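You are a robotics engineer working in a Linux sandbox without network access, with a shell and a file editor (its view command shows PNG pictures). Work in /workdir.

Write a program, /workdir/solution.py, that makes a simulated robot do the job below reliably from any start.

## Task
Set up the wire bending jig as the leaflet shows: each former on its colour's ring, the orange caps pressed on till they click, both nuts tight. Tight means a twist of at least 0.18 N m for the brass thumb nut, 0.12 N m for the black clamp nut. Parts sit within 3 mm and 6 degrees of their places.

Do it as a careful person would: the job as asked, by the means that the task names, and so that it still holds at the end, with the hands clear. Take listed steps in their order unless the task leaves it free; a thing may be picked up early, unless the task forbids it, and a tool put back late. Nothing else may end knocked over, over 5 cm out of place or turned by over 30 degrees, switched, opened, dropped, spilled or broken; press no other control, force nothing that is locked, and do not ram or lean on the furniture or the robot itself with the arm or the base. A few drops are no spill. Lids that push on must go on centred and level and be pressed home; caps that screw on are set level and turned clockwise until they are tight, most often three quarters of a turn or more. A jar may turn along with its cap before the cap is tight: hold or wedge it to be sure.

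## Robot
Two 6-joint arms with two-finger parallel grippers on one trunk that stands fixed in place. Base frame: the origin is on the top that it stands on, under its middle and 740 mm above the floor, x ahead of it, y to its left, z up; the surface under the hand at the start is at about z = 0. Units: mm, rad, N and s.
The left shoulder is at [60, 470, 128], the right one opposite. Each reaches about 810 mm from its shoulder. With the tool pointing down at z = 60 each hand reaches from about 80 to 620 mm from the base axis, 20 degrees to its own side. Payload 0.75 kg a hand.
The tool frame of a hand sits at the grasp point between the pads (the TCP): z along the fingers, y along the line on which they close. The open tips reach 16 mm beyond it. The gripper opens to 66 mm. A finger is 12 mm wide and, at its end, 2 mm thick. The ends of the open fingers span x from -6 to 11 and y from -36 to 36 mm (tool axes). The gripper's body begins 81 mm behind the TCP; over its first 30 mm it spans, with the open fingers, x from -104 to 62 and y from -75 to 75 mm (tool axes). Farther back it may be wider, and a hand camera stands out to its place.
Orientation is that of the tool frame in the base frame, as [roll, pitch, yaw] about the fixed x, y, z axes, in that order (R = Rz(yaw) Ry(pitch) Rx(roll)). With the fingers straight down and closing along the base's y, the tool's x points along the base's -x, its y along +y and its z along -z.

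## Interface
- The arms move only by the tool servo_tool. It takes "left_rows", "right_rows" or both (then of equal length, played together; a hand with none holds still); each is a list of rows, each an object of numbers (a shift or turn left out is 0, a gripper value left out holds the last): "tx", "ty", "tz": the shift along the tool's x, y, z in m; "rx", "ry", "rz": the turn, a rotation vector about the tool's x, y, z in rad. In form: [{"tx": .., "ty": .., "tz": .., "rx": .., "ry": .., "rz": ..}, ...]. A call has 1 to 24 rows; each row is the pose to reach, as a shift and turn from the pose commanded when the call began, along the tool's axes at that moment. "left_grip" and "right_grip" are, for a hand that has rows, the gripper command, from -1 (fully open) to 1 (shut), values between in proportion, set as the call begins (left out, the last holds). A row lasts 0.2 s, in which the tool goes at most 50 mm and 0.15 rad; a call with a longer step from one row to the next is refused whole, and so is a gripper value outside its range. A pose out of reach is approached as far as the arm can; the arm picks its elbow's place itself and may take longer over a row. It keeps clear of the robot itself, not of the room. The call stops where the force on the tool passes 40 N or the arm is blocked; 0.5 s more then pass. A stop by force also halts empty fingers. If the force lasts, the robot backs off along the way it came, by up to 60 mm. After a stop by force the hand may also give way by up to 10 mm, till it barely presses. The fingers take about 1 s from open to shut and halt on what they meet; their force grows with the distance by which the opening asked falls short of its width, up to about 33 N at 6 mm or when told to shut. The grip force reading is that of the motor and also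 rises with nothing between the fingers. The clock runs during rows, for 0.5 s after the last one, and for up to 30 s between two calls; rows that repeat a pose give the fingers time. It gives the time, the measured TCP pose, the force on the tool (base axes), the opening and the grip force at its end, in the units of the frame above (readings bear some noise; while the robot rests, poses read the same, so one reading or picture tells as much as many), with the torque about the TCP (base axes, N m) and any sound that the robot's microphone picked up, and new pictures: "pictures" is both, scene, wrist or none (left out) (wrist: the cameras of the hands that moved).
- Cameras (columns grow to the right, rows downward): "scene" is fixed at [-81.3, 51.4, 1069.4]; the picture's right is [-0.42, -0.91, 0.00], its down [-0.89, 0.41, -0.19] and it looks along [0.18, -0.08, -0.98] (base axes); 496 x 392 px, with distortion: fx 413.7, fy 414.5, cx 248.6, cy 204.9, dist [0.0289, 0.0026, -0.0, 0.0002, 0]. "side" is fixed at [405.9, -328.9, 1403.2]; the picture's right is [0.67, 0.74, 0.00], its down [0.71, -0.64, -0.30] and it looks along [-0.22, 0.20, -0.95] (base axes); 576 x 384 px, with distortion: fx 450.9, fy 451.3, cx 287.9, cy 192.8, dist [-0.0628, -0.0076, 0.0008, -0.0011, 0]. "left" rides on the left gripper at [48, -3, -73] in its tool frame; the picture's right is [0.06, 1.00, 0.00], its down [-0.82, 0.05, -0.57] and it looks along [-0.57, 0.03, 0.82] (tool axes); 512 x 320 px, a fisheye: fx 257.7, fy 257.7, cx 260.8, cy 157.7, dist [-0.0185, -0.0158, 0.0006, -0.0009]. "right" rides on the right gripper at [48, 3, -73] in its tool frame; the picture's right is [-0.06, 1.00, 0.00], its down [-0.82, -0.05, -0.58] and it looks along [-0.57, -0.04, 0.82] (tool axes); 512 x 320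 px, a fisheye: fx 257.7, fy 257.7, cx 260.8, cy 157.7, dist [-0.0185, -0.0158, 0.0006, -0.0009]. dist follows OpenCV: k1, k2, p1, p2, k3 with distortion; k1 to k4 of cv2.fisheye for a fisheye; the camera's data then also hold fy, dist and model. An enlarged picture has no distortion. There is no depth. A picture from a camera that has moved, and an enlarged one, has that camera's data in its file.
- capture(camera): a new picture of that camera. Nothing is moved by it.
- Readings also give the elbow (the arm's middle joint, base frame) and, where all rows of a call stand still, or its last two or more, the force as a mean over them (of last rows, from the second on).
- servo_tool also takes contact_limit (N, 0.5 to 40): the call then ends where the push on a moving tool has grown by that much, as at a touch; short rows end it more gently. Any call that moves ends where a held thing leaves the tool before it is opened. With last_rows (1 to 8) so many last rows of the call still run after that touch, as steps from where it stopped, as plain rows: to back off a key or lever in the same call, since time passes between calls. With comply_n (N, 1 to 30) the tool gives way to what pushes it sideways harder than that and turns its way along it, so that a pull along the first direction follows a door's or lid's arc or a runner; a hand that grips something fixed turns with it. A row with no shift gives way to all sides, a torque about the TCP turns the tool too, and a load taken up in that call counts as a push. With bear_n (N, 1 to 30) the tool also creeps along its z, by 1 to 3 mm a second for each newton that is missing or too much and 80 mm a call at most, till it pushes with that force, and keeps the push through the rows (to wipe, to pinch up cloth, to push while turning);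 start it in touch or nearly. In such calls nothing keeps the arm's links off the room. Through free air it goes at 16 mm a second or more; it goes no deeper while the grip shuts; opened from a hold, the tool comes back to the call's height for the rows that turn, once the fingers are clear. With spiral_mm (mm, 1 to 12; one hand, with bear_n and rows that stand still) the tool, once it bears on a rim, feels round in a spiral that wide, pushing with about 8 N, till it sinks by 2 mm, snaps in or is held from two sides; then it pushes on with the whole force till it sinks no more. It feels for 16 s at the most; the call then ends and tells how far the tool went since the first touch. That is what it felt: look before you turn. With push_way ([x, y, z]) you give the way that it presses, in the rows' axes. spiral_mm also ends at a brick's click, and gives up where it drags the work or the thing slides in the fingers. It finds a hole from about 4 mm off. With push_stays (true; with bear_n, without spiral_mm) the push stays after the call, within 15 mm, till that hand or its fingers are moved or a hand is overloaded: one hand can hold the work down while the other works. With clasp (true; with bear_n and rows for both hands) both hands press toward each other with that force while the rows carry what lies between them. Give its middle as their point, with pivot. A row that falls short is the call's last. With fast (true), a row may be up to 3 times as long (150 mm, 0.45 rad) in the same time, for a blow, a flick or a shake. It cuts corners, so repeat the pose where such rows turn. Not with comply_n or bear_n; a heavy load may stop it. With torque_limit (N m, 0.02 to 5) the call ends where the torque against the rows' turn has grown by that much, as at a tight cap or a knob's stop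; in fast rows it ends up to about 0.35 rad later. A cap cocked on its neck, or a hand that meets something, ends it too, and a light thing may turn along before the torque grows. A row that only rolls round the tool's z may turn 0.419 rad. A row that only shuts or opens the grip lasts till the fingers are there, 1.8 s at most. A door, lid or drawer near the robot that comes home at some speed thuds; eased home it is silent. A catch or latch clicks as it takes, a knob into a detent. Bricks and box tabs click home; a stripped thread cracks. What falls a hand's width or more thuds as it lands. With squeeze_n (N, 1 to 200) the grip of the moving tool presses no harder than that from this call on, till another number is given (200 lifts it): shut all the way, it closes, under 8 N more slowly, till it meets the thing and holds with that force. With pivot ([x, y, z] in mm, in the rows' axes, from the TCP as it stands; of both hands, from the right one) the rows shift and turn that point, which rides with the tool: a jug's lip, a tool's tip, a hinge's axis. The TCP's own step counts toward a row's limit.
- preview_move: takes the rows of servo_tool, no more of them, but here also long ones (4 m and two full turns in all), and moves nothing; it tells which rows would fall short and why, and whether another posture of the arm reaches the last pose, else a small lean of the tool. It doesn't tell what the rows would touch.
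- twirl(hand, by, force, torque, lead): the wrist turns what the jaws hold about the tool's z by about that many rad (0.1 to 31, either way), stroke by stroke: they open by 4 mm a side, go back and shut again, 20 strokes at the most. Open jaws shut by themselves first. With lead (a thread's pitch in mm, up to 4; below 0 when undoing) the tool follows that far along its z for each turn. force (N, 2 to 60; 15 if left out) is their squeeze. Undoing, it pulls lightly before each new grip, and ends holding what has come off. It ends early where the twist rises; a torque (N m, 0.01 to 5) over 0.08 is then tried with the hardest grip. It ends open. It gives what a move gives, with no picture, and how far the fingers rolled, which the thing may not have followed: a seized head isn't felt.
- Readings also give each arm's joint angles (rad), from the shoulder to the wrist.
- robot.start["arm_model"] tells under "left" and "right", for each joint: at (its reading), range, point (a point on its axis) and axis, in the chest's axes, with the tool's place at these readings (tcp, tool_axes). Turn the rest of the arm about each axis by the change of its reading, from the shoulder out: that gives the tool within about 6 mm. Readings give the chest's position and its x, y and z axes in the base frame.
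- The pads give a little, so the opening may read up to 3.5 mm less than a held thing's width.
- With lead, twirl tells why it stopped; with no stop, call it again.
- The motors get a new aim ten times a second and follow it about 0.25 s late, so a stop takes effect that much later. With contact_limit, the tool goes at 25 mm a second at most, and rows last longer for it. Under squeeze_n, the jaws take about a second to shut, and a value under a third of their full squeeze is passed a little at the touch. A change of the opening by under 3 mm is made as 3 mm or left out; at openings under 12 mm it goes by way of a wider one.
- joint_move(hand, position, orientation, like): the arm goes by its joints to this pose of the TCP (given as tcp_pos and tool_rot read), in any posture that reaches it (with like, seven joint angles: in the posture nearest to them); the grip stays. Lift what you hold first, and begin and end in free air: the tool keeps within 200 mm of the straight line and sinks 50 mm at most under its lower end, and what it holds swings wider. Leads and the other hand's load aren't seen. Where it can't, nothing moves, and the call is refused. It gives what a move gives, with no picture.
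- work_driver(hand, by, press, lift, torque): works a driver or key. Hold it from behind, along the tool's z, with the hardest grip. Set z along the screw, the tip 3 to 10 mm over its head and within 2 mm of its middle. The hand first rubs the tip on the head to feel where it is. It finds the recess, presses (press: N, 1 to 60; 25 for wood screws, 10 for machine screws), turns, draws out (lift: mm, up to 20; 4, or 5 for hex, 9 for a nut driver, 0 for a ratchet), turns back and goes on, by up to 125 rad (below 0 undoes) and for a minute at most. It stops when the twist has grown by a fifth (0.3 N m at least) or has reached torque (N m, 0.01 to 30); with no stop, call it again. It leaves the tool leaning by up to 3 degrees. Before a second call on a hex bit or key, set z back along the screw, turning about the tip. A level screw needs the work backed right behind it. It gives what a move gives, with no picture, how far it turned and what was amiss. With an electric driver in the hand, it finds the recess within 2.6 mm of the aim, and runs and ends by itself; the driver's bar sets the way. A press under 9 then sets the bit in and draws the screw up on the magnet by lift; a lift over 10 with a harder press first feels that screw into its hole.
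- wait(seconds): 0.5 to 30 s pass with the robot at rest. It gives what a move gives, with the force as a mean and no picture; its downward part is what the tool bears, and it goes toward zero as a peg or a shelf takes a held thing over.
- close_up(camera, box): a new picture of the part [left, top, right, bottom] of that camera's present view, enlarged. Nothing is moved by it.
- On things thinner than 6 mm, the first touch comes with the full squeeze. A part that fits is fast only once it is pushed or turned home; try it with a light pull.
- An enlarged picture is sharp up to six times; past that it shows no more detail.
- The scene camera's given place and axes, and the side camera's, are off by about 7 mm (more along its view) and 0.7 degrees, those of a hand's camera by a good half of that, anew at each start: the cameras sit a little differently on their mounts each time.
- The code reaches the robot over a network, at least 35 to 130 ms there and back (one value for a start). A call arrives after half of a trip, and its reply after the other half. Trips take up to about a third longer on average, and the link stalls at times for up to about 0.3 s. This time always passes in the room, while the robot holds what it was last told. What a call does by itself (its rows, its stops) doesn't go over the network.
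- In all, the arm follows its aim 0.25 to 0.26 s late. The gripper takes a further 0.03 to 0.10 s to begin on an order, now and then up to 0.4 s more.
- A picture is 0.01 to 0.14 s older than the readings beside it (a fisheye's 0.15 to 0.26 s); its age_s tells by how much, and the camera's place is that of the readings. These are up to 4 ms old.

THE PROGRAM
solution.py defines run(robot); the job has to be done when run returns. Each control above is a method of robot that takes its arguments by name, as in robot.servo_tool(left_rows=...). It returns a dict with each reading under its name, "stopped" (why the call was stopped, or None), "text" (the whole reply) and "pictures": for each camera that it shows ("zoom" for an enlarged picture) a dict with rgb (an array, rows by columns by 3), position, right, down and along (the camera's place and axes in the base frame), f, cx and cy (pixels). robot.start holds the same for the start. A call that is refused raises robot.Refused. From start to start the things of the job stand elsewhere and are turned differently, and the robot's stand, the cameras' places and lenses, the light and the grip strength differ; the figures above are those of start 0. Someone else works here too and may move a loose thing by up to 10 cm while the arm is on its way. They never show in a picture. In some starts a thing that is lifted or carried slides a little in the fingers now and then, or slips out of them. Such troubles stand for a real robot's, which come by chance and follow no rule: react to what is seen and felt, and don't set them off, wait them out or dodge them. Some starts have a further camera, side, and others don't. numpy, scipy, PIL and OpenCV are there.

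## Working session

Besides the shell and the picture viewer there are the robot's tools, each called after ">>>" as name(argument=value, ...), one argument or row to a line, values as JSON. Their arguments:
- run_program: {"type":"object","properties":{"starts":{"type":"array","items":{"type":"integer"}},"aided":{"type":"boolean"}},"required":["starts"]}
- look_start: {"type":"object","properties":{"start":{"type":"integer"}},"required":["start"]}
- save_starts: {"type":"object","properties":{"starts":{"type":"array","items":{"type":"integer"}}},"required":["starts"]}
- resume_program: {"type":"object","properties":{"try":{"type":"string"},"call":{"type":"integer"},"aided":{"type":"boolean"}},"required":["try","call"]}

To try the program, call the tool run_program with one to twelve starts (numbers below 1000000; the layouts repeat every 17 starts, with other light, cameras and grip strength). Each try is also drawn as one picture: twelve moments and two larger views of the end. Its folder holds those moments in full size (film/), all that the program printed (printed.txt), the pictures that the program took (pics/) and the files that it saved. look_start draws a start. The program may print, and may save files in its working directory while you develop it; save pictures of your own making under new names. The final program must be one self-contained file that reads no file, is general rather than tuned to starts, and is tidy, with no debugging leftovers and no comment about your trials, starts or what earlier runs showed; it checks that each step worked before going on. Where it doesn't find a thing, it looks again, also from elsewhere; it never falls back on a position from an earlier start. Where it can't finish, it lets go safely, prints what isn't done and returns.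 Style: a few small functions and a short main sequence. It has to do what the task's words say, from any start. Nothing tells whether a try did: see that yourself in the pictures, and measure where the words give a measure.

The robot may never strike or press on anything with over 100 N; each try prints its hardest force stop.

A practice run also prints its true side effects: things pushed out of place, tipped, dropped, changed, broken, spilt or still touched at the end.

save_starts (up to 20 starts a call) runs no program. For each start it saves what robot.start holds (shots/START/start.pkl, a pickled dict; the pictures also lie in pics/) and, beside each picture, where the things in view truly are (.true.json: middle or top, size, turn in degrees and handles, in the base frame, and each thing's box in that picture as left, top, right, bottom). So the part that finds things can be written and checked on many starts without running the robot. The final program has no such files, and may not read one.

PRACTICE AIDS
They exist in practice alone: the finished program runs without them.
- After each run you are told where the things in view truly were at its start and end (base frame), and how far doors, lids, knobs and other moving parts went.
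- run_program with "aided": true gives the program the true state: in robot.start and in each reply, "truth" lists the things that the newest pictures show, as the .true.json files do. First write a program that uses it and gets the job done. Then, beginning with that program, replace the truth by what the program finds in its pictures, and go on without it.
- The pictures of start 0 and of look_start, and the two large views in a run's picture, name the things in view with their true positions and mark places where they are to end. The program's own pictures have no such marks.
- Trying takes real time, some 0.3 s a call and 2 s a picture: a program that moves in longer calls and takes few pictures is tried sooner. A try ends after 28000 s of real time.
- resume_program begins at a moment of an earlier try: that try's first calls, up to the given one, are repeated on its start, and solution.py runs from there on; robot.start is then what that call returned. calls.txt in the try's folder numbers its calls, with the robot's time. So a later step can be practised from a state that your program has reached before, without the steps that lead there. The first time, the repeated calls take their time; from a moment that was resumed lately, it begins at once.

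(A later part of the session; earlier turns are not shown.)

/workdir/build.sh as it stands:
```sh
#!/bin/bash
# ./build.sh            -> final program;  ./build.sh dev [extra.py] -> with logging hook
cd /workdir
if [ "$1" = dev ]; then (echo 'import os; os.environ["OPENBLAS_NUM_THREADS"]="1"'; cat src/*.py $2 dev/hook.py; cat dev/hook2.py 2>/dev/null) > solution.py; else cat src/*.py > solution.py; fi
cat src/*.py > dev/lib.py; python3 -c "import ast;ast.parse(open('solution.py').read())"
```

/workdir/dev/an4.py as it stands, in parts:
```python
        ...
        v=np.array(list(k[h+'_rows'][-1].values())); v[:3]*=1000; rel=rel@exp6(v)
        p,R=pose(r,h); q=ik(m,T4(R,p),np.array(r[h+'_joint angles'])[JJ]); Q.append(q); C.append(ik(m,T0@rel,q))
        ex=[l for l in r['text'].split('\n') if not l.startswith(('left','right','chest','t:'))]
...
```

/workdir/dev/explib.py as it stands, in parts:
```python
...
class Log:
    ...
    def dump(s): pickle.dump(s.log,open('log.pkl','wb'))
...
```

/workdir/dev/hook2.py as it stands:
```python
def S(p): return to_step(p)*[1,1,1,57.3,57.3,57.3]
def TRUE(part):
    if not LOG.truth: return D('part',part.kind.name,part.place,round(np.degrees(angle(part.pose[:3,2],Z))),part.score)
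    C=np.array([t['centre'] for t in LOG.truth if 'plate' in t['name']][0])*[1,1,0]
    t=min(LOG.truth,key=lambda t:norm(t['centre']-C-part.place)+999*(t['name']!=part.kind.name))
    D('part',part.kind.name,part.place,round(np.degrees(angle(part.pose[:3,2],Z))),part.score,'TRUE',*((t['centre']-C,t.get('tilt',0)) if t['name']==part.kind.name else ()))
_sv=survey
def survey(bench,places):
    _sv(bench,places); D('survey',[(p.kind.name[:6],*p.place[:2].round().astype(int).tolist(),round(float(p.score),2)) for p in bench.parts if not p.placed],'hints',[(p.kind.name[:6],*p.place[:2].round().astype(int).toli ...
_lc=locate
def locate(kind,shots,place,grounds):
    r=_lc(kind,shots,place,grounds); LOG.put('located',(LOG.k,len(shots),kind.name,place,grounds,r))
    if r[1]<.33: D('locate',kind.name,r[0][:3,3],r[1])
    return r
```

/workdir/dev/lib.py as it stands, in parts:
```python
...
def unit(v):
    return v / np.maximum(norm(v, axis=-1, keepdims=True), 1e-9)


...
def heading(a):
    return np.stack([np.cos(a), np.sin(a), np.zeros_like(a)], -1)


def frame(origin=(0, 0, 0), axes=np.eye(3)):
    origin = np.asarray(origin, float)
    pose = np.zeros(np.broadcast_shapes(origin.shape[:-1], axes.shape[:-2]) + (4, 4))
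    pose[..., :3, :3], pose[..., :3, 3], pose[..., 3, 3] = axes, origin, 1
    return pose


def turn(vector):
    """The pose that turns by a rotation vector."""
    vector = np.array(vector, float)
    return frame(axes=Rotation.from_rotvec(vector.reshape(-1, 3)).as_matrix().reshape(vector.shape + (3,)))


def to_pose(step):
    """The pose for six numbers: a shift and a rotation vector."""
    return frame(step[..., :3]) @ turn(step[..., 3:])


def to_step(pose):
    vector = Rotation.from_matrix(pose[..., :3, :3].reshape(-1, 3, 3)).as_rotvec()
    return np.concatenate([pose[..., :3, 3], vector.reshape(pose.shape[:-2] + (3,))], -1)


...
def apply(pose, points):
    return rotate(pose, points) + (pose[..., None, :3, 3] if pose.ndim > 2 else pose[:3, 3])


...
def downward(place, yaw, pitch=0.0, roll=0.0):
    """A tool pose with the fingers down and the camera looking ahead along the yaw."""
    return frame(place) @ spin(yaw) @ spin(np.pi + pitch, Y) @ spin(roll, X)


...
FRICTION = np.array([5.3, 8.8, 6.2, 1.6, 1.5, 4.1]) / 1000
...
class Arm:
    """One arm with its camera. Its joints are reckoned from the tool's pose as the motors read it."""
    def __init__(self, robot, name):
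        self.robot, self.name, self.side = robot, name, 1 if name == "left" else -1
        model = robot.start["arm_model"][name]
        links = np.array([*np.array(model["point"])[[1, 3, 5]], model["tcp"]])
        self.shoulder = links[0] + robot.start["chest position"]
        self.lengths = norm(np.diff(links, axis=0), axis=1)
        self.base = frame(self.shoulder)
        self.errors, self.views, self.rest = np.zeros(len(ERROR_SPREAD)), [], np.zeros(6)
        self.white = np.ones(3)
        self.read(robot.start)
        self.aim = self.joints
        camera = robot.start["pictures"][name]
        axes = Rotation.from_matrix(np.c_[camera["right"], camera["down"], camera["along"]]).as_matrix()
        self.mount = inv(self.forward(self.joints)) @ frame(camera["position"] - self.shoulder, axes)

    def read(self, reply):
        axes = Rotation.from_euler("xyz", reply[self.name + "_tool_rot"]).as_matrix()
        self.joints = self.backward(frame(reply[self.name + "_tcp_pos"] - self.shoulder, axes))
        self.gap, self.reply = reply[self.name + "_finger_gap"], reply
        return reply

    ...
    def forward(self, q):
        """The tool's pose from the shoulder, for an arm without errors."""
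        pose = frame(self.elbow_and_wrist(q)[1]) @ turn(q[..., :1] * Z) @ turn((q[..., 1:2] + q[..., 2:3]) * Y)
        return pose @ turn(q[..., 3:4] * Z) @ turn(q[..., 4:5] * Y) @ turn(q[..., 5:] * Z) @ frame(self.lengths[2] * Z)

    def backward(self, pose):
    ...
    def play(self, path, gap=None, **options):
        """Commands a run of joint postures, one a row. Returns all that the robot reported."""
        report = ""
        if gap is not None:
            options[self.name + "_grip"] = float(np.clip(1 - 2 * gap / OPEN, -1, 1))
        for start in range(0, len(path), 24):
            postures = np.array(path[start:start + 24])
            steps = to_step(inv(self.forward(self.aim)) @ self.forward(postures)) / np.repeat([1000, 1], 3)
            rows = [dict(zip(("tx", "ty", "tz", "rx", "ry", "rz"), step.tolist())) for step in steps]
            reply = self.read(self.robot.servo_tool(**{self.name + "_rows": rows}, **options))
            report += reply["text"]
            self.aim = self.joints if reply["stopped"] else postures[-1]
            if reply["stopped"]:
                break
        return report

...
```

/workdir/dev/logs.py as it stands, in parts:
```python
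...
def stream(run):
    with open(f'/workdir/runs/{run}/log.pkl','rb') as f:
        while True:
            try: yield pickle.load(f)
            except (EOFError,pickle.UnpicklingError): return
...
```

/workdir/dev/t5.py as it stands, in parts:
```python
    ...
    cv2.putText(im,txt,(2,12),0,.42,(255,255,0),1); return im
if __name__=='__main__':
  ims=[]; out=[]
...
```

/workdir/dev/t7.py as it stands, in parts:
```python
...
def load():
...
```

View /workdir/dev/v.png

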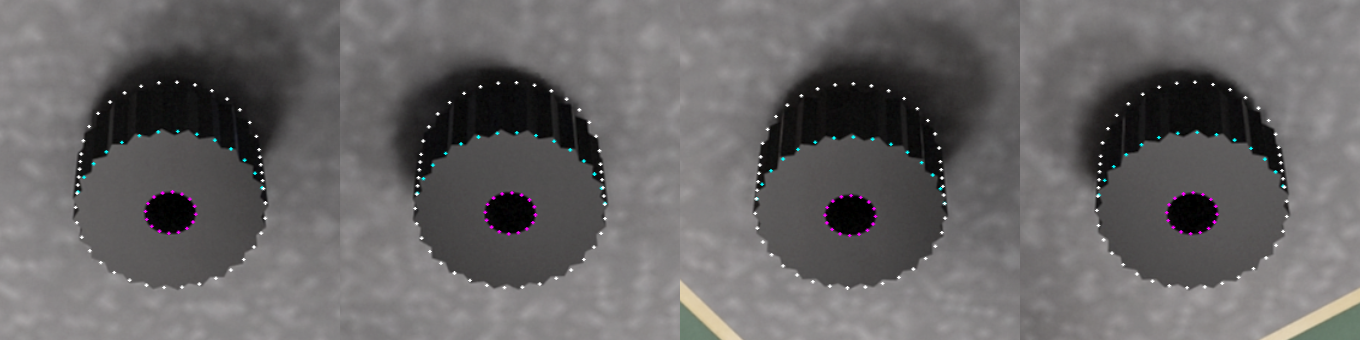

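```bash
cd /workdir/dev && cat > an5.py <<'E'
from logs import *; from lib import *
np.set_printoptions(precision=1,suppress=True,linewidth=200)
def calls(run,name):
    out=[]
    for kind,n,tag,d in stream(run):
        if kind=='start':
            a=Arm.__new__(Arm); a.name=name; m=d['arm_model'][name]; links=np.array([*np.array(m['point'])[[1,3,5]],m['tcp']]); a.shoulder=links[0]+d['chest position']; a.lengths=norm(np.diff(links,axis=0),axis=1); a.read(d); cmd=a.forward(a.joints)
        if kind=='call':
            nm,k,r=d
            if nm=='servo_tool' and name+'_rows' in k:
                rows=np.array([[w[c] for c in('tx','ty','tz','rx','ry','rz')] for w in k[name+'_rows']])*np.repeat([1000,1],3)
                P=cmd@to_pose(rows); q0=a.joints; a.read(r); Q=a.backward(P); cmd=P[-1]
                out.append(dict(n=n,Q=Q,q0=q0,q=a.joints,short='short' in r['text'],stop=r['stopped'],raw=np.array(r[name+'_joint angles'])))
                if r['stopped']: cmd=a.forward(a.joints)
    return out
if __name__=='__main__':
  for c in calls(sys.argv[1],sys.argv[2]):
    if int(sys.argv[3])<=c['n']<=int(sys.argv[4]):
        print(c['n'],len(c['Q']),'want',np.clip(1e3*(c['Q'][-1]-c['q0']),-99,99),'lead',1e3*(c['Q'][max(-2,-len(c['Q']))]-c['Q'][-1]),'lag',1e3*(c['q']-c['Q'][-1]),'S'*c['short'])
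E
OPENBLAS_NUM_THREADS=1 python3 an5.py 009_start0 right 24 88
```

```text
25 14 want [ 99.  99. -99.  99.  99.  99.] lead [ 5.2  8.8 -6.2  1.6  1.5  4. ] lag [ 4.4 -0.2  1.3 -3.7  1.9 -1.5] 
27 7 want [-49.6 -99.   99.   -4.3 -99.  -65.6] lead [-5.3 -8.8  6.2 -1.  -1.5 -4.1] lag [-0.4  3.3 -3.5 -4.4 -2.4 -1.5] 
29 9 want [ 61.7  99.  -99.   64.   99.   99. ] lead [ 5.3  5.7 -0.   1.  -1.5  3.2] lag [  1.8  -6.2   8.   -2.2 -29.8  -5.9] 
31 8 want [ 99.  -99.   99.    0.5 -99.   90.9] lead [ 5.3 -8.6  5.6  0.9 -1.2  4.2] lag [ 1.2 14.6 -8.8 -4.   1.7 -2.4] 
33 8 want [ 99. -99.  99. -99. -99.  99.] lead [ 5.3 -8.7  6.1 -1.6 -1.4  4.2] lag [ 1.8  4.4  5.8 -5.  -5.1 -1.4] 
35 4 want [-1.8 -4.4 -5.8  5.   5.1  1.4] lead [0. 0. 0. 0. 0. 0.] lag [ 1.7  4.1  5.1 -5.7 -2.3 -0.2] 
37 6 want [-67.9 -99.   99.    7.9 -58.8 -66.9] lead [-5.3 -8.8  6.2  1.6 -1.5 -4.1] lag [ 1.8  6.2 -0.9 -8.  -4.5  6.3] 
39 8 want [-99.  99. -99.  99.  99. -99.] lead [-5.3  8.8 -6.2  1.6  1.5 -4.1] lag [-1.5  3.  -2.5 -6.8 -0.   3.9] 
41 12 want [ 78.3 -99.   99.  -91.  -99.  -99. ] lead [ 5.3 -8.8  6.2 -1.6 -1.5 -4.1] lag [ 1.6 -3.5  4.7 -2.7 -6.3 -2. ] 
43 12 want [ 99.  99. -99. -99.  99. -99.] lead [ 5.3  8.8 -6.2 -1.6  1.5 -4.1] lag [ 2.6  1.7  0.9 -7.5  3.8  7.6] 
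45 14 want [-99.   72.5 -99.   99.   91.1 -99. ] lead [-5.2  8.8 -6.2  1.6  1.5 -4.1] lag [ 1.4 -0.5  2.1 -6.1 -0.9  7.2] 
47 13 want [  2.3 -69.1  99.  -99.   99.   99. ] lead [ 1.2 -8.8  6.2 -1.6  1.5  4.1] lag [ 0.6 -1.8  0.9 -2.4 -2.1  2.8] 
49 7 want [-99. -99.  99.  99. -99. -99.] lead [-5.3 -8.8  6.2  1.6 -1.5 -4.1] lag [-2.6 -8.4  7.6  4.5 -8.7 -2.6] 
51 8 want [-99.   99.  -57.6  -8.2 -99.  -99. ] lead [-5.3  8.8 -6.2 -0.9 -1.5 -4.1] lag [-1.3 -1.2  7.3  9.1 -6.1  2.7] 
53 9 want [ 99.  -93.6  11.7 -13.   78.6 -11.1] lead [ 5.3 -8.8  6.2 -1.6  1.5 -3.5] lag [ 1.8 -7.1  5.5 -4.6 -2.   0. ] 
55 7 want [-99.   99.  -99.   10.1   3.   26.8] lead [-5.3  8.8 -6.2  1.6  1.5  4.1] lag [-3.2 -4.   8.8  0.2 -6.2 -0.5] 
57 7 want [-99.   99.  -99.   -0.2  48.   99. ] lead [-5.3  8.8 -6.2  0.   1.5  4.1] lag [-0.9  2.5  2.5  7.6 -0.2 -2.8] 
59 8 want [-99.  -99.   99.   -9.8 -40.8   7.8] lead [-5.3 -8.8  6.2 -1.2 -1.5  3.1] lag [-2.  -1.3  3.1 10.7 -2.1 -2. ] 
61 7 want [ 99.  -99.   99.  -14.4   3.6 -99. ] lead [ 5.3 -8.8  6.2 -1.6  1.5 -4.1] lag [ -1.6 -10.2   3.1   5.1   0.3  -8.1] 
63 16 want [ 99.  -99.   99.   -1.2  31.8 -99. ] lead [ 5.3 -8.8  6.2  0.3  1.5 -4.2] lag [ -1.  -14.6   6.5   3.   -8.7  -4.5] 
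65 12 want [-99. -99.  99.  -7.  99.  99.] lead [-5.  -8.8  6.2  0.4  1.5  4.3] lag [-16.2 -12.7  10.6  15.4  -8.5 -18.3] 
67 7 want [-50.2  99.  -99.  -18.  -99.   99. ] lead [-5.4  8.7 -6.2 -1.1 -1.5  4.1] lag [-11.5  -2.5  12.3  18.2  -7.9 -13.3] 
69 7 want [-13.7  99.  -99.  -20.7 -13.4  99. ] lead [-5.4  8.7 -6.2 -1.3  1.5  4.1] lag [-2.7 -0.6 13.  12.8 -4.5 -3.9] 
71 8 want [ 99.  -99.   99.  -11.5 -99.  -99. ] lead [ 5.2 -8.8  6.2  0.9 -1.5 -4.2] lag [ 2.1 -9.6  6.  13.6 -9.9 -3.9] 
73 17 want [ 99.  -99.   99.  -17.3  81.2  99. ] lead [ 5.   8.6  6.3  0.3 -1.4  1.6] lag [ 4.8 -3.8  9.1 10.8 -7.  -2.2] 
75 12 want [  6.8  99.  -51.3  82.7 -99.  -99. ] lead [ 3.9  8.6  6.3  1.5 -1.4 -4.1] lag [  3.5  -2.2   1.5  13.6   0.5 -13.5] 
77 7 want [  5.7  76.8  42.9  -4.6 -99.   14.9] lead [ 5.1  8.7  6.2  1.6 -1.4  1. ] lag [ -0.4  -5.5   5.5  15.6  -5.1 -12.5] 
78 5 want [  3.2   6.6  -6.  -15.5   5.9  12.9] lead [ 5.2  4.8 -1.5  0.1  0.6  0.8] lag [ 2.1 -5.2  5.9 12.8 -7.1 -5.9] 
79 4 want [ -2.1   5.2  -5.9 -12.8   7.1   5.9] lead [0. 0. 0. 0. 0. 0.] lag [ 2.1 -5.5  5.7 12.7 -6.6 -5.8] 
80 7 want [ -2.3 -81.3 -61.7 -25.   99.   25.5] lead [-1.1 -8.7 -6.2 -1.6  1.4  4.1] lag [  0.3  -6.4   5.1  14.6 -10.6  -4.4] 
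82 14 want [ 99.   99.  -99.   58.1  17.  -99. ] lead [ 2.1  8.7  6.3  1.6 -1.5 -4.1] lag [ 2.3 -1.9  0.2  3.3 -2.3 -4.8] 
84 5 want [ -0.2  11.8   8.3   1.3 -19.7   4.3] lead [ 5.2  8.7  6.3  1.6 -1.5 -1.4] lag [ 1.1 -1.4 -0.7  1.9 -1.3 -2.5] 
85 5 want [-0.7  0.   1.6 -0.1 -0.   1.8] lead [ 1.1 -6.   2.7  1.5 -1.  -1.6] lag [ 0.4 -2.   0.2  3.1 -7.4 -4. ] 
86 5 want [ 0.2  1.4 -0.  -2.5  9.1  4. ] lead [ 1.4 -2.6  0.5  0.5  1.2  0.2] lag [ 1.2 -2.2  1.2  4.9 -1.9 -0.1] 
87 5 want [-1.2  1.9 -1.5 -5.3  0.7 -1.3] lead [ 0.  -1.2 -1.  -0.3 -0.9 -3. ] lag [ 0.7 -1.9  0.5  1.2 -4.4 -1.6] 
88 6 want [ -0.3  18.5   8.5   3.4 -20.7  -4. ] lead [ 0.9  8.7  6.3  1.6 -1.5 -4.1] lag [ -1.3 -16.2  -1.9   5.5   4.1   0.4] 
```

```bash
cd /workdir/dev && cat > an6.py <<'E'
from an5 import *
from scipy.optimize import least_squares
run,name,lo,hi=sys.argv[1],sys.argv[2],int(sys.argv[3]),int(sys.argv[4])
C=[c for c in calls(run,name) if lo<=c['n']<=hi]
st=next(stream(run))[3]
a=Arm.__new__(Arm); m=st['arm_model'][name]; a.lengths=norm(np.diff(np.array([*np.array(m['point'])[[1,3,5]],m['tcp']]),axis=0),axis=1)
P=a.forward(np.array([c['Q'][-1] for c in C])); q=np.array([c['q'] for c in C])
r=least_squares(lambda e:((q-a.backward(to_pose(e)@P))/FRICTION).ravel(),np.zeros(6),loss='soft_l1',x_scale=[1,1,1,.01,.01,.01]); print(r.x*[1,1,1,1e3,1e3,1e3],st[name+'_tool_rot'])
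E=to_pose(r.x); L=[]
for c in C:
    Q=a.backward(E@a.forward(c['Q'])); L.append(1e3*(c['q']-Q[-1]))
    if len(sys.argv)>5: print(c['n'],len(Q),'want',np.clip(1e3*(Q[-1]-c['q0']),-99,99).round().astype(int),'lead',(1e3*(Q[-2]-Q[-1])).round().astype(int),'lag',L[-1].round().astype(int),'mm',(a.forward(c['q'])-a.forward(Q[-1]))[:3,3])
print(np.std(L,0),np.median(np.abs(L),0))
E
OPENBLAS_NUM_THREADS=1 python3 an6.py 009_start0 right 24 87 v;  OPENBLAS_NUM_THREADS=1 python3 an6.py 009_start0 right 454 525 v
```

```text
[  0.2   0.6  -1.6  12.5 -10.    1. ] [-3.126, -0.016, -3.133]
25 14 want [ 99  99 -99  99  99  99] lead [ 5  9 -6  2  2  4] lag [ 3 13  0 -3  6 -1] mm [-0.5  0.1 -5.5]
27 7 want [-48 -99  99  -4 -99 -66] lead [-5 -9  6 -1 -2 -4] lag [-2 17 -5 -5  2 -1] mm [ 2.5  0.6 -4.3]
29 9 want [ 63  99 -99  62  99  99] lead [ 5  6 -1  1 -1  3] lag [  0  12  -3   0 -22  -4] mm [ 2.6  4.6 -6.4]
31 8 want [ 99 -99  99  -3 -99  92] lead [ 5 -9  6  1 -1  4] lag [ -2  28 -10  -1   6  -3] mm [ 2.2  2.1 -9.3]
33 8 want [ 99 -99  99 -99 -99  99] lead [ 5 -9  6 -2 -1  4] lag [-2 16  5  1 -1 -5] mm [ 0.2 -1.4 -8.5]
35 4 want [  2 -16  -5  -1   1   5] lead [0 0 0 0 0 0] lag [-2 16  5  0  2 -4] mm [ 0.2 -1.8 -8.2]
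37 6 want [-65 -99  99   3 -63 -64] lead [-5 -9  6  2 -2 -4] lag [-1 18 -1 -3  0  3] mm [ 1.2 -0.1 -6.8]
39 8 want [-99  99 -99  99  99 -99] lead [-5  9 -6  2  2 -4] lag [-3 15 -3 -6  4  4] mm [ 2.1 -1.1 -5.6]
41 12 want [ 81 -99  99 -94 -99 -99] lead [ 5 -9  6 -2 -2 -4] lag [-1  8  4  0  0 -4] mm [-0.  -1.1 -4.3]
43 12 want [ 99  99 -99 -99  99 -99] lead [ 5  9 -6 -2  2 -4] lag [-2 12  0  1  6  0] mm [ 0.4 -1.5 -4.7]
45 14 want [-99  60 -99  99  87 -99] lead [-5  9 -6  2  2 -4] lag [-1 12  1 -3  3  5] mm [ 0.5 -1.4 -5.1]
47 13 want [  5 -81  99 -99  99  99] lead [ 1 -9  6 -2  1  4] lag [-2 10  0  0  2  0] mm [ 0.4 -0.7 -3.1]
49 7 want [-99 -99  99  99 -99 -99] lead [-5 -9  6  2 -2 -4] lag [-3  4  5  2 -3 -1] mm [-0.1 -0.4 -2.5]
51 8 want [-99  99 -55  -1 -99 -99] lead [-5  9 -6 -1 -1 -4] lag [ 1 10  5  2 -1  9] mm [-1.5 -0.  -4.3]
53 9 want [ 99 -99  14 -15  73  -9] lead [ 5 -9  6 -2  1 -3] lag [-1  5  3 -3  4 -2] mm [-0.2 -1.8 -2.5]
55 7 want [-99  99 -99  12  -2  25] lead [-5  9 -6  2  2  4] lag [-4  9  7 -2 -1  1] mm [ 0.  -2.1 -4.8]
57 7 want [-99  99 -99   5  44  99] lead [-5  9 -6  0  2  4] lag [ 0 15  1  3  4  0] mm [-0.8  0.  -6. ]
59 8 want [-99 -99  99  -1 -45   1] lead [-5 -9  6 -1 -2  3] lag [ 1 10  1  2  3  5] mm [-0.7  0.6 -3.4]
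61 7 want [ 99 -99  99  -7  -2 -99] lead [ 5 -9  6 -2  1 -4] lag [ 2  1  0 -2  6 -2] mm [-1.2 -0.5 -0.5]
63 16 want [ 99 -99  99   1  26 -99] lead [ 5 -9  6  0  1 -4] lag [-1 -2  4  1 -2 -3] mm [-0.3 -0.4 -0.6]
65 12 want [-99 -99  99   5  99  99] lead [-5 -9  6  0  1  4] lag [-4 -4  6  4 -3 -3] mm [-0.9  0.1 -1.3]
67 7 want [-58  99 -99  -5 -99  99] lead [-5  9 -6 -1 -1  4] lag [-3  6  9  6 -3  0] mm [-1.7  0.2 -3.8]
69 7 want [-20  99 -99  -8 -18  99] lead [-5  9 -6 -1  2  4] lag [ 3  7 10  0  0  7] mm [-2.8  0.9 -5.2]
71 8 want [ 99 -99  99   0 -99 -99] lead [ 5 -9  6  1 -2 -4] lag [ 5 -1  4  2 -4  6] mm [-1.   1.4 -0.7]
73 17 want [ 99 -99  99  -8  74  99] lead [ 5  9  6  0 -1  2] lag [9 5 6 2 1 7] mm [-3.   0.6 -2.5]
75 12 want [  5  99 -49  93 -99 -99] lead [ 4  9  6  1 -1 -4] lag [ 5  6  0  3  7 -4] mm [-2.3  0.9 -1.1]
77 7 want [  5  69  44   7 -99   4] lead [ 5  9  6  1 -1  1] lag [ 0  2  4  4  2 -2] mm [-2.2 -0.2 -1.3]
78 5 want [ 2 -1 -5 -4 -1  2] lead [ 5  5 -2  0  1  1] lag [3 2 5 1 0 5] mm [-2.2 -0.2 -1.5]
79 4 want [-3 -2 -5 -1  0 -5] lead [0 0 0 0 0 0] lag [3 2 4 1 0 5] mm [-2.2 -0.2 -1.4]
80 7 want [ -4 -90 -60 -15  99  16] lead [-1 -9 -6 -2  1  4] lag [ 2  2  3  4 -4  5] mm [-0.8  0.8 -1.1]
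82 14 want [ 99  99 -99  63  12 -99] lead [ 2  9  6  2 -1 -4] lag [ 1  9  0 -1  2 -1] mm [-1.2 -0.6 -2.7]
84 5 want [  1   1   8   6 -24   0] lead [ 5  9  6  2 -1 -1] lag [ 0  9 -1 -3  3  2] mm [-0.8 -1.  -2.7]
85 5 want [  0 -11   2   5  -5  -2] lead [ 1 -6  3  1 -1 -2] lag [ 0  9  0 -2 -3  0] mm [ 0.1 -0.6 -2.7]
86 5 want [ 1 -9  0  2  5  0] lead [ 1 -3  1  0  1  0] lag [0 8 1 0 3 4] mm [-1.5 -1.  -2.8]
87 5 want [ 0 -9 -2  0 -4 -5] lead [ 0 -1 -1  0 -1 -3] lag [ 0  9  0 -4  0  2] mm [-0.4 -1.2 -2.8]
[2.7 6.4 4.  2.6 4.8 3.7] [1.7 8.6 3.4 2.  2.6 2.9]
[  5.7 -42.  108.4 133.6  10.2  33.8] [-3.126, -0.016, -3.133]
454 18 want [ 99  99 -99 -99 -99 -99] lead [ 5  9 -6 -2 -1 -4] lag [ 3 12  4  1  3  2] mm [-2.9 -0.4 -4.6]
456 16 want [ 99  45 -80   0   9  99] lead [ 5  9 -6  0  0  4] lag [-3 10  9  5 -2 -6] mm [-2.2 -2.  -5.6]
458 10 want [-99  80 -35 -12 -84 -99] lead [ 0  9  6 -1 -1  4] lag [-1 12  5  5  1 -5] mm [-2.4 -0.9 -5.2]
460 8 want [  0  48  30  -6 -94   7] lead [ 0  9  6  0 -1  2] lag [ 1  8  9  3  2 -4] mm [-4.5 -1.8 -5.1]
461 5 want [ -1  -7 -11  -3  -3   4] lead [-1  5 -3  1 -1  0] lag [ 1 10  7  1  1 -1] mm [-3.5 -1.7 -5.2]
462 4 want [ -1 -10  -7  -1  -1   1] lead [0 0 0 0 0 0] lag [ 1 10  7  1  1  2] mm [-3.5 -1.5 -5.1]
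463 7 want [  0 -71 -48  -2  99   1] lead [ 0 -9 -6  0  1 -1] lag [ 0 13  6  1 -2 -1] mm [-2.3 -1.3 -6. ]
465 11 want [ 99  99 -99  -9  99  99] lead [ 1  9  6 -1 -1  4] lag [-1 11 10 -1 -2  1] mm [-1.5 -3.3 -6.8]
468 5 want [ 11  -4  -4 -11 -11  16] lead [ 5  9  6 -2 -1  4] lag [ 1 16  5 -3 -4  1] mm [-0.9 -1.7 -7.6]
469 5 want [ -1 -19  -3   5   4  -3] lead [-1 -9  4  2  1 -3] lag [ 1 17  7 -1 -5  2] mm [-1.5 -2.2 -8.8]
470 5 want [ -1 -19  -8   2   6  -3] lead [-1 -8 -1  0  1 -2] lag [ 1 16  8 -3 -2  0] mm [-1.9 -3.  -8.5]
471 5 want [ -2 -16  -9   4   1   1] lead [-1 -2 -2  1 -1  1] lag [ 1 16  8 -1  0 -1] mm [-2.4 -3.1 -8.5]
472 6 want [ -1  -4   2   0 -23   2] lead [ 0  9  6  0 -1  2] lag [ 0 14  7 -1  0 -3] mm [-1.8 -2.8 -7.5]
473 6 want [  0  -3   2   0 -19   5] lead [ 1  9  6  0 -1  3] lag [ 1 15  4  1  1 -2] mm [-1.9 -2.1 -7.1]
474 6 want [ -1  -5   5  -2 -21   4] lead [ 0  9  6 -1 -1  2] lag [ 0 14  7 -1  0 -4] mm [-1.9 -3.2 -7.3]
475 4 want [  0 -14  -7   1   0   4] lead [0 0 0 0 0 0] lag [ 0 14  7  3  0 -5] mm [-2.3 -2.9 -7.3]
476 7 want [ -1 -78 -62   3  99  -2] lead [ 0 -9 -6  0  1 -3] lag [ 1 17  5 -2  1  1] mm [-1.3 -2.1 -8. ]
478 12 want [-99 -99  99  47 -52  99] lead [ 0  9  6  0 -1  0] lag [-1 10  8  4 -3 -2] mm [-2.6 -0.7 -5.6]
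480 16 want [-99 -99  99 -22 -36 -99] lead [-5 -9  6 -1 -2 -4] lag [-1  4 10  4 -2 -2] mm [-3.3 -0.7 -3.9]
482 8 want [ -3  99 -99 -10 -77  99] lead [ 0  9  6 -1 -1  3] lag [ 1 12  4  2  0 -1] mm [-2.4  0.  -5. ]
484 8 want [ -2  48  27  -3 -91   2] lead [-1  9  6  0 -1  1] lag [ 1 12  6  1  1 -1] mm [-3.5 -0.8 -5.4]
485 4 want [ -1 -12  -6  -1  -1   1] lead [0 0 0 0 0 0] lag [-1 11  6  5  1 -4] mm [-3.4 -0.8 -5.2]
486 7 want [ -1 -73 -42   0  99   0] lead [ 0 -9 -6  0  1 -1] lag [ 0 12 11 -1 -3  2] mm [-4.1 -1.5 -7. ]
488 17 want [ 99  99 -99 -10  99  99] lead [ 1  9  6  0 -1  1] lag [-1 16  2 -4  4  3] mm [ 0.1 -2.9 -7.4]
491 5 want [ -1 -18   6  26 -17 -14] lead [-5 -6  6  2 -2 -4] lag [ 0 17  2 -1  4  1] mm [-0.7 -2.7 -7.8]
492 5 want [  0 -19  -2   1  -5  -1] lead [ 0 -7  2  0 -1 -1] lag [ 0 19  2 -3  1  2] mm [-0.2 -2.3 -8.4]
493 5 want [  0 -21  -2   4   0  -3] lead [ 0 -7  1  1  0 -2] lag [ 0 19  2 -1  2  4] mm [-0.9 -2.2 -8.4]
494 6 want [ -1  -8   9   0 -26  -6] lead [-1  9  6  0 -1 -3] lag [ 0 16  4  0  0 -3] mm [-0.9 -2.4 -7.6]
495 6 want [  0  -4   4   0 -19   6] lead [ 0  9  6 -1 -1  4] lag [ 0 12  4  0  2 -1] mm [-1.1 -2.7 -6.2]
496 6 want [  0  -1   2   0 -18   2] lead [ 0  9  6  0 -1  1] lag [ 0 11  7 -1 -3  0] mm [-1.  -2.7 -6.5]
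497 4 want [  0 -11  -7   1   3   0] lead [0 0 0 0 0 0] lag [ 0 11  7 -1  2 -2] mm [-1.5 -3.6 -6.4]
498 7 want [ -1 -77 -61   1  99   0] lead [ 0 -9 -6  0  1  0] lag [ 0 16  9 -2  3  0] mm [-1.1 -4.  -9. ]
500 11 want [-99 -99  99  11 -31  99] lead [ 1  9  6  0 -1  0] lag [ 1 11  9 -1  2  0] mm [-3.1 -2.7 -6.8]
502 16 want [-99 -99  99  -6 -53 -99] lead [-5 -9  6 -1 -2 -4] lag [ 1 12  6 -4 -2  7] mm [-1.4 -1.7 -5.5]
504 7 want [ 16  99 -99  -4 -24  99] lead [ 1  9  6  0 -1  2] lag [ 0 11  8 -1  1  3] mm [-2.8 -2.3 -6.3]
506 8 want [  1  41  26  -1 -86  -2] lead [ 1  9  6 -1 -1  2] lag [-1 11  6  1  4 -1] mm [-2.8 -2.6 -5.6]
507 4 want [  1 -11  -6  -1  -4   1] lead [0 0 0 0 0 0] lag [-1 11  5  2  6 -2] mm [-3.  -2.5 -5.5]
508 7 want [  0 -65 -45   2  90  -3] lead [ 0 -9 -6  0  1  0] lag [-1 20  6  2 -6  2] mm [-1.7 -1.4 -9.2]
510 13 want [ 99  99 -99 -21  99  99] lead [ 1  9  6 -1 -1  3] lag [ 1 18  2  0  3  0] mm [-1.7 -1.7 -8.7]
513 5 want [ -6 -10   2  17 -16 -11] lead [-5  9  6  2 -1 -4] lag [ 0 15  9 -1 -3  2] mm [-1.3 -2.9 -9.1]
514 5 want [  0 -14 -10   2   4  -3] lead [ 0  4 -6  1  1 -3] lag [ 0 14 10 -2  0  4] mm [-1.5 -3.6 -8.8]
515 5 want [  0 -13 -11   4   0  -5] lead [-1  4 -5  1  0 -3] lag [ 0 13  8 -4  1  5] mm [-0.9 -3.5 -8.2]
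516 5 want [  1 -12  -8   5  -1  -6] lead [ 0  3 -1  1  0 -3] lag [ 0 12  8 -5  1  0] mm [-0.8 -3.7 -8. ]
517 6 want [  1  -3   0   7 -19   1] lead [ 0  9  6  1 -1  3] lag [ 0 17  3  1  5  0] mm [-1.9 -2.6 -8.5]
518 6 want [ -1  -7   8  -3 -26   1] lead [-1  9  6 -2 -1  2] lag [-2 18  3  0  5 -3] mm [-1.  -3.4 -9.2]
519 6 want [  2  -8   7   0 -28   5] lead [ 2  9  6 -1 -1  4] lag [-2 14  4  1  4 -4] mm [-0.9 -3.1 -7.6]
520 4 want [  2 -14  -4  -1  -4   4] lead [0 0 0 0 0 0] lag [-2 15  3  1  2 -4] mm [-0.7 -2.7 -7.6]
521 7 want [  1 -70 -61   0  99   2] lead [ 0 -9 -6  0  1  0] lag [-1 20 11 -1 -2 -1] mm [ -1.2  -3.5 -12.1]
523 17 want [-99 -99  99  16  99 -99] lead [-6 -9  6  0  1 -4] lag [1 6 8 0 1 3] mm [-1.7  0.3 -3.8]
[1.1 3.4 2.5 2.3 2.6 2.8] [ 0.7 13.2  6.7  1.1  1.9  2. ]
```

```bash
cd /workdir/dev && cat > an7.py <<'E'
from an5 import *
for name in ('left','right'):
  C=calls('009_start0',name)
  q=np.array([c['q'] for c in C]); r=np.array([c['raw'] for c in C])[:,[0,1,3,4,5,6]]
  d=1e3*(q-r); print(d.mean(0),d.std(0))
  still=[i for i,c in enumerate(C) if len(c['Q'])==4 and i and abs(c['Q']-c['Q'][0]).max()<1e-9]
  print('still',1e3*(q[still]-q[np.array(still)-1]).std(0),1e3*(r[still]-r[np.array(still)-1]).std(0))
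  print(1e3*(r[still]-r[np.array(still)-1])[:12])
E
OPENBLAS_NUM_THREADS=1 python3 an7.py; python3 - <<'E'
import sys; sys.path.insert(0,'/workdir/dev')
from logs import *
for kind,n,tag,d in stream('009_start0'):
    if kind=='call' and n in (355,): print(d[2]['text']); print(d[2].keys())
E
```

```text
[-1807.6   195.6  -195.9   132.4    -0.1   336.8] [ 771.     0.9    1.1  217.9    1.1 2532.8]
still [0.9 0.7 2.8 2.6 2.2 1.9] [0.8 0.5 2.5 2.4 2.1 1.6]
[[ 0.  0.  0.  0.  6.  2.]
 [ 0.  0. -2.  0.  0.  2.]
 [ 2.  0.  0.  3.  0.  0.]
 [-2.  0. 10.  7.  0. -5.]
 [ 0.  0.  0.  0.  0.  0.]
 [-2.  0.  5.  7.  3. -3.]
 [ 0.  2.  0.  0.  0.  0.]
 [ 0.  0.  0.  0. -4.  0.]
 [ 0.  0.  0.  0.  2.  0.]
 [ 0.  0.  0. -2.  0.  0.]
 [ 0.  0.  0.  0.  0.  0.]
 [ 0.  0.  0.  0.  0.  0.]]
[  -0.1  195.3 -195.4    0.4    0.1    0.5] [0.9 0.9 1.1 1.1 1.2 1.3]
still [0.9 2.5 0.7 2.2 5.1 1.7] [1.2 2.5 0.5 2.4 4.9 1.5]
[[  0.   0.  -1.   0.   2.   0.]
 [  0.   0.   0.   0.   0.   0.]
 [  3.   5.   0.   4. -16.  -2.]
 [  0.   0.   0.  -2.   2.   0.]
 [  0.   9.   0.   4.  -9.  -5.]
 [ -2.   0.   0.   3.   1.   0.]
 [  0.   0.   0.   0.  -7.   0.]
 [  0.   0.   0.  -2.  -1.   0.]
 [  0.   0.   0.  -2.  -2.   0.]
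 [  0.   5.   0.   0.  -2.   0.]
 [  2.   0.   0.   0.  -3.   0.]
 [  0.   0.   0.   2.   0.   0.]]
t: 557.7
left_tcp_pos: [254.1, -0.5, 49.9]
left_tool_rot: [-3.13, -0.094, 0.255]
left_ft_force: [-0.3, 2.9, 7.9]
left_moment: [0.24, 0.2, -0.02]
left_finger_gap: 16.5
left_gripper_force: 33.2
left_joint angles: [1.216, 0.621, 0.0, 1.251, -0.099, 1.274, -1.642]
left_elbow: [137.0, 260.9, 337.0]
right_tcp_pos: [320.3, -443.6, 184.2]
right_tool_rot: [3.061, 0.005, 3.107]
right_ft_force: [-0.2, 0.6, 0.6]
right_moment: [0.0, 0.01, -0.02]
right_finger_gap: 66.1
right_gripper_force: 0.0
right_joint angles: [0.04, -0.316, 0.0, 2.049, 0.08, 1.4, 0.061]
right_elbow: [23.0, -470.9, 432.0]
left joints allow a turn about the tool's z of: [1.396, -4.712]
chest position: [0.2, 0.1, 127.9]
chest axes: [[1.0, 0.0, 0.0], [0.0, 1.0, 0.0], [0.0, 0.0, 1.0]]
heard: snap
dict_keys(['stopped', 'text', 't', 'left_tcp_pos', 'left_tool_rot', 'left_ft_force', 'left_moment', 'left_finger_gap', 'left_gripper_force', 'left_joint angles', 'left_elbow', 'right_tcp_pos', 'right_tool_rot', 'right_ft_force', 'right_moment', 'right_finger_gap', 'right_gripper_force', 'right_joint angles', 'right_elbow', "left joints allow a turn about the tool's z of", 'chest position', 'chest axes', 'heard', 'truth'])
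```

```bash
cd /workdir && cat > dev/exp_prev.py <<'E'

def run(robot):
    import re
    out=[]; rng=np.random.default_rng(0)
    for name in ('left','right'):
        a=Arm(robot,name); P0=a.forward(a.joints)
        for i in range(500 if name=='right' else 150):
            az=-a.side*rng.uniform(-.1,.9); yaw=rng.uniform(-2.7,2.7); lean=rng.uniform(-.5,.9); side=rng.normal(0,.25)
            R=turn(az*Z)@turn([side,lean,0])@downward([0,0,0],yaw)
            r=rng.uniform(70,200); z0=160
            if i%2: A=r*heading(az)+(220-128)*Z; B=r*heading(az)+(-25-128)*Z
            else: z=rng.uniform(-15,60)-128; A=300*heading(az)+z*Z; B=60*heading(az)+z*Z
            poses=np.array([frame(300*heading(az)+90*Z)@R]+[frame(p)@R for p in np.linspace(A,B,23)])
            steps=to_step(inv(P0)@poses)/np.repeat([1000,1],3)
            try: t=robot.robot.preview_move(**{name+'_rows':[dict(zip(("tx","ty","tz","rx","ry","rz"),s.tolist())) for s in steps]})
            except robot.Refused as e: t={'text':'REFUSED '+str(e)}
            out.append((name,poses,a.backward(poses),t['text']))
            if i<1: print({k:v for k,v in t.items() if k not in('truth','text')})
    _pk.dump(out,open('prev.pkl','wb'))
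E
./build.sh dev dev/exp_prev.py
```

```text
(no output)
```

>>> run_program(
  starts=[0],
  aided=true,
)

```text
start 0: the program ran to its end; ended at 26 s after 650 calls; force stops 0; side effects: none; picture: runs/010_start0/film.png
truly, at the start (base frame, mm): wire jig plate middle [230.0, -5.0, 35.0], turned -90.0 degrees; gold wire spool middle [370.0, 379.0, 22.0], turned -62.0 degrees; brown brake disc middle [296.0, 397.0, 15.0], turned -146.0 degrees; steel roller middle [234.0, 417.0, 12.0], turned 124.0 degrees; steel roller middle [167.0, 393.0, 7.0], turned 76.0 degrees; steel roller middle [262.0, 245.0, 17.0], turned -90.0 degrees; red former middle [347.0, -226.0, 20.0], turned 59.0 degrees; yellow former middle [381.0, -357.0, 10.0], turned 42.0 degrees; green former middle [341.0, -288.0, 20.0], turned -15.0 degrees; blue former middle [217.0, -427.0, 15.0], turned -29.0 degrees; purple former middle [320.0, -338.0, 20.0], turned -136.0 degrees; slotted wire guide middle [209.0, -282.0, 26.0], turned 2.0 degrees; brass thumb nut middle [376.0, 249.0, 8.0], turned 53.0 degrees; orange axle cap middle [376.0, 191.0, 8.0], turned 57.0 degrees; orange axle cap middle [316.0, 207.0, 18.0], turned -76.0 degrees; orange axle cap middle [210.0, 245.0, 18.0], turned -90.0 degrees
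truly, at the end (base frame, mm): wire jig plate middle [230.0, -5.0, 35.0], turned -90.0 degrees; gold wire spool middle [370.0, 379.0, 22.0], turned -62.0 degrees; brown brake disc middle [296.0, 397.0, 15.0], turned -146.0 degrees; steel roller middle [234.0, 417.0, 12.0], turned 124.0 degrees; steel roller middle [167.0, 393.0, 7.0], turned 76.0 degrees; steel roller middle [262.0, 245.0, 17.0], turned -90.0 degrees; red former middle [347.0, -226.0, 20.0], turned 59.0 degrees; yellow former middle [381.0, -357.0, 10.0], turned 42.0 degrees; green former middle [341.0, -288.0, 20.0], turned -15.0 degrees; blue former middle [217.0, -427.0, 15.0], turned -29.0 degrees; purple former middle [320.0, -338.0, 20.0], turned -136.0 degrees; slotted wire guide middle [209.0, -282.0, 26.0], turned 2.0 degrees; brass thumb nut middle [376.0, 249.0, 8.0], turned 53.0 degrees; orange axle cap middle [376.0, 191.0, 8.0], turned 57.0 degrees; orange axle cap middle [316.0, 207.0, 18.0], turned -76.0 degrees; orange axle cap middle [210.0, 245.0, 18.0], turned -90.0 degrees
{'stopped': None, 'left hand would fall short': "row 12, 13, 14, 15, 16, 17, 18, 19, 20, 21, 22, 23, 24 (row 12: the arm would meet the robot's body; short by 7.0 mm and 0.0 rad; no clear posture reaches the last pose from here)", 'pictures': {}}
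{'stopped': None, 'right hand would fall short': 'row 1, 18, 19, 20, 21, 22, 23, 24 (row 1: joint 5 at its end (1 is at the shoulder); short by 4.0 mm and 0.035 rad; no clear posture reaches the last pose from here)', 'pictures': {}}
real 139 cpu 3 pics 0
```

```bash
cd /workdir/dev && cat > an8.py <<'E'
from logs import *; from lib import *; import re,collections
np.set_printoptions(precision=2,suppress=True,linewidth=200)
O=pickle.load(open('../runs/010_start0/prev.pkl','rb'))
R=[];cnt=collections.Counter()
for name,P,Q,t in O:
    m=re.search(r'row ([\d, ]+) \(row (\d+): (.*?); short by ([\d.]+) mm and ([\d.]+)',t)
    if not m: cnt[t[:60]]+=1; continue
    k=int(m[2])-1; cnt[m[3],k>1]+=1
    if k>1: R.append(dict(name=name,k=k,why=m[3],mm=float(m[4]),rad=float(m[5]),P=P,Q=Q))
if __name__=='__main__':
  print(cnt)
  for why in set(r['why'] for r in R):
    print(why)
    for r in [r for r in R if r['why']==why][:28 if 'body' in why else 5]:
        p=r['P'][r['k']]; print(r['name'][0],r['mm'],r['rad'],'r',round(norm(p[:2,3])),'z',round(p[2,3]+128),'az',round(np.degrees(np.arctan2(p[1,3],p[0,3]))),r['Q'][r['k']],'vert' if abs(r['P'][1,2,3]-r['P'][2,2,3])>1 else '')
E
OPENBLAS_NUM_THREADS=1 python3 an8.py
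```

```text
Counter({("the arm would meet the robot's body", True): 496, ('joint 5 at its end (1 is at the shoulder)', False): 72, 'every row is in reach': 61, ('joint 6 at its end (1 is at the shoulder)', False): 16, ('joint 6 at its end (1 is at the shoulder)', True): 5})
the arm would meet the robot's body
l 7.0 0.0 r 191 z 53 az -31 [-0.59 -0.5   2.64  0.09  0.56  1.13] 
l 9.0 0.0 r 202 z 50 az 6 [ 0.57 -0.31  2.61 -0.77  0.72 -0.9 ] 
l 12.0 0.0 r 86 z 120 az -25 [-0.38 -0.68  2.41 -0.03  1.5   1.15] vert
l 11.0 0.0 r 136 z 59 az -33 [-0.59 -0.09  2.33  0.02  1.26 -0.82] 
l 7.0 0.0 r 88 z 109 az -34 [-0.53 -0.3   2.33 -0.02  1.58 -0.75] vert
l 14.0 0.0 r 115 z 55 az -36 [-0.31 -0.55  2.6  -0.2   1.09  0.26] 
l 9.0 0.0 r 114 z 86 az -15 [-0.82 -0.52  2.5   0.32  1.32 -1.05] vert
l 3.0 0.0 r 180 z 47 az -17 [-0.86 -0.13  2.48  0.61  1.01 -3.07] 
l 13.0 0.0 r 114 z 64 az -39 [-0.81  0.14  2.25  0.07  1.49  1.25] vert
l 10.0 0.0 r 115 z 15 az -3 [ 0.18  0.25  2.33 -0.14  1.23  0.6 ] 
l 6.0 0.0 r 147 z 55 az -6 [ 0.51 -0.11  2.45 -0.47  1.2  -1.51] 
l 7.0 0.0 r 151 z 42 az -20 [-0.49 -0.11  2.4   0.13  1.08 -2.68] vert
l 14.0 0.0 r 136 z 25 az -51 [-0.91 -0.17  2.5   0.01  0.95 -2.45] 
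l 10.0 0.0 r 180 z 5 az -41 [-0.89 -0.15  2.59  0.29  0.56 -0.3 ] 
l 7.0 0.0 r 125 z 23 az -29 [-0.54  0.11  2.35  0.02  1.18  2.51] 
l 8.0 0.0 r 136 z 52 az -19 [-0.35 -0.13  2.38  0.01  1.18 -2.54] 
l 14.0 0.0 r 142 z 75 az -7 [-0.23 -0.52  2.5   0.08  1.07  1.89] vert
l 8.0 0.0 r 147 z 32 az -41 [-0.85 -0.36  2.59  0.14  0.83 -0.55] 
l 8.0 0.0 r 136 z 11 az -12 [-0.2   0.35  2.22 -0.01  1.28  1.26] 
l 6.0 0.0 r 176 z 53 az -51 [-0.91 -0.43  2.56  0.02  0.77  0.96] vert
l 11.0 0.0 r 121 z 75 az -2 [-0.18 -0.06  2.29  0.08  1.42 -1.09] vert
l 7.0 0.0 r 125 z 24 az -46 [-1.16  0.02  2.43  0.24  1.12 -0.83] 
l 8.0 0.0 r 158 z 0 az -50 [-0.72 -0.13  2.59 -0.21  0.65 -0.16] 
l 5.0 0.0 r 180 z -8 az -37 [-0.32  0.11  2.45 -0.42  0.77  2.4 ] 
l 6.0 0.0 r 170 z -3 az -17 [-0.44  0.08  2.42  0.16  0.83 -2.28] vert
l 12.0 0.0 r 202 z 33 az -47 [-0.49 -0.27  2.62 -0.64  0.57  2.84] 
l 14.0 0.0 r 93 z 0 az -21 [-0.14  0.24  2.42 -0.11  1.13  0.27] 
l 4.0 0.0 r 125 z 54 az -40 [-0.94  0.17  2.25  0.15  1.43 -0.22] 
joint 6 at its end (1 is at the shoulder)
l 13.0 0.0 r 186 z 64 az -50 [-1.25 -0.38  2.53  0.46  0.86 -3.12] vert
r 13.0 0.017 r 195 z 8 az 18 [ 0.72 -0.04  2.55 -0.68  0.67 -3.12] vert
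r 12.0 0.0 r 153 z 8 az 1 [ 0.37  0.12  2.39 -0.32  1.02  3.11] vert
r 11.0 0.017 r 202 z 20 az -4 [ 0.25 -0.01  2.43 -0.46  0.79  3.11] 
r 12.0 0.0 r 180 z 29 az 16 [ 0.7  -0.24  2.59 -0.58  0.75  3.11] 
```

```bash
cd /workdir/dev && cat > an9.py <<'E'
from an8 import *
from scipy.optimize import least_squares
B=[r for r in R if 'body' in r['why']]
P=np.array([frame(r['mm']*unit((r['P'][r['k']-1]-r['P'][r['k']])[:3,3])+128*Z)@r['P'][r['k']] for r in B]); Q=np.array([r['Q'][r['k']] for r in B])
def cyl(p,R,H):
    a=norm(p[...,:2],axis=-1)-R; b=p[...,2]-H
    return np.hypot(np.maximum(a,0),np.maximum(b,0))+np.minimum(np.maximum(a,b),0)
def box(p,hx,hy,H):
    o=np.stack([abs(p[...,0])-hx,abs(p[...,1])-hy,p[...,2]-H],-1); return norm(np.maximum(o,0),axis=-1)+np.minimum(o.max(-1),0)
if __name__=='__main__':
  rng=np.random.default_rng(0)
  for nm,f,b0 in (('cyl',cyl,[50,80]),('box',box,[60,60,80])):
   for n in (1,2,3,4):
    best=None
    for t in range(6):
        def res(v):
            s=v[len(b0):].reshape(-1,4); s=np.vstack([s,s*[1,-1,1,1]])
            return (f(apply(P,s[:,:3]),*v[:len(b0)])-s[:,3]).min(1)
        v0=np.r_[b0,np.c_[rng.normal(0,30,n),rng.uniform(0,70,n),rng.uniform(-180,0,n),np.full(n,40)].ravel()]
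        r=least_squares(res,v0,loss='soft_l1',f_scale=2,max_nfev=60)
        if best is None or r.cost<best.cost: best=r
    print(nm,n,best.x.round(),np.percentile(best.fun,[1,10,50,90,99]))
E
OPENBLAS_NUM_THREADS=1 python3 an9.py
```

```text
cyl 1 [-25.  17.  -4.  21. -52. 194.] [-26.61 -12.92  -0.04  15.23  27.96]
cyl 2 [ 26.  43.   1.  33. -11. 106.  -3.  27. -85. 142.] [-18.39 -11.5    0.07   8.82  31.28]
cyl 3 [ 33.  46.  -2.  24. -97. 138.  -2.  38. -40. 110.   2. -32.   0.  90.] [-19.4   -9.73  -0.04   7.    32.87]
cyl 4 [  32.   46.   92.   19.  -81.   52.   -1.   40.  -58.  117.   -0.   31.   -6.   97.  -20.   22. -132.  140.] [-19.41  -9.61  -0.05   7.55  31.87]
box 1 [ -4.  -0.  31.  -4.  19. -54. 172.] [-25.61 -13.35   0.1   14.74  31.59]
box 2 [ 32.  19.  50.  -3. -28. -86. 130.   0.  33. -13.  98.] [-18.76 -10.57   0.11   8.34  31.4 ]
box 3 [ 33.  20.  51.  84.  10. -85.  56.   1.  34. -11.  94.  -4.  34. -80. 122.] [-19.04  -9.25   0.03   7.45  34.15]
box 4 [  33.   20.   49.   -5.    0. -112.  144.   -2.   37.  -38.  106.    3.  -33.    1.   85.   -3.   41.  -82.  116.] [-20.07  -9.02   0.11   6.73  34.23]
```

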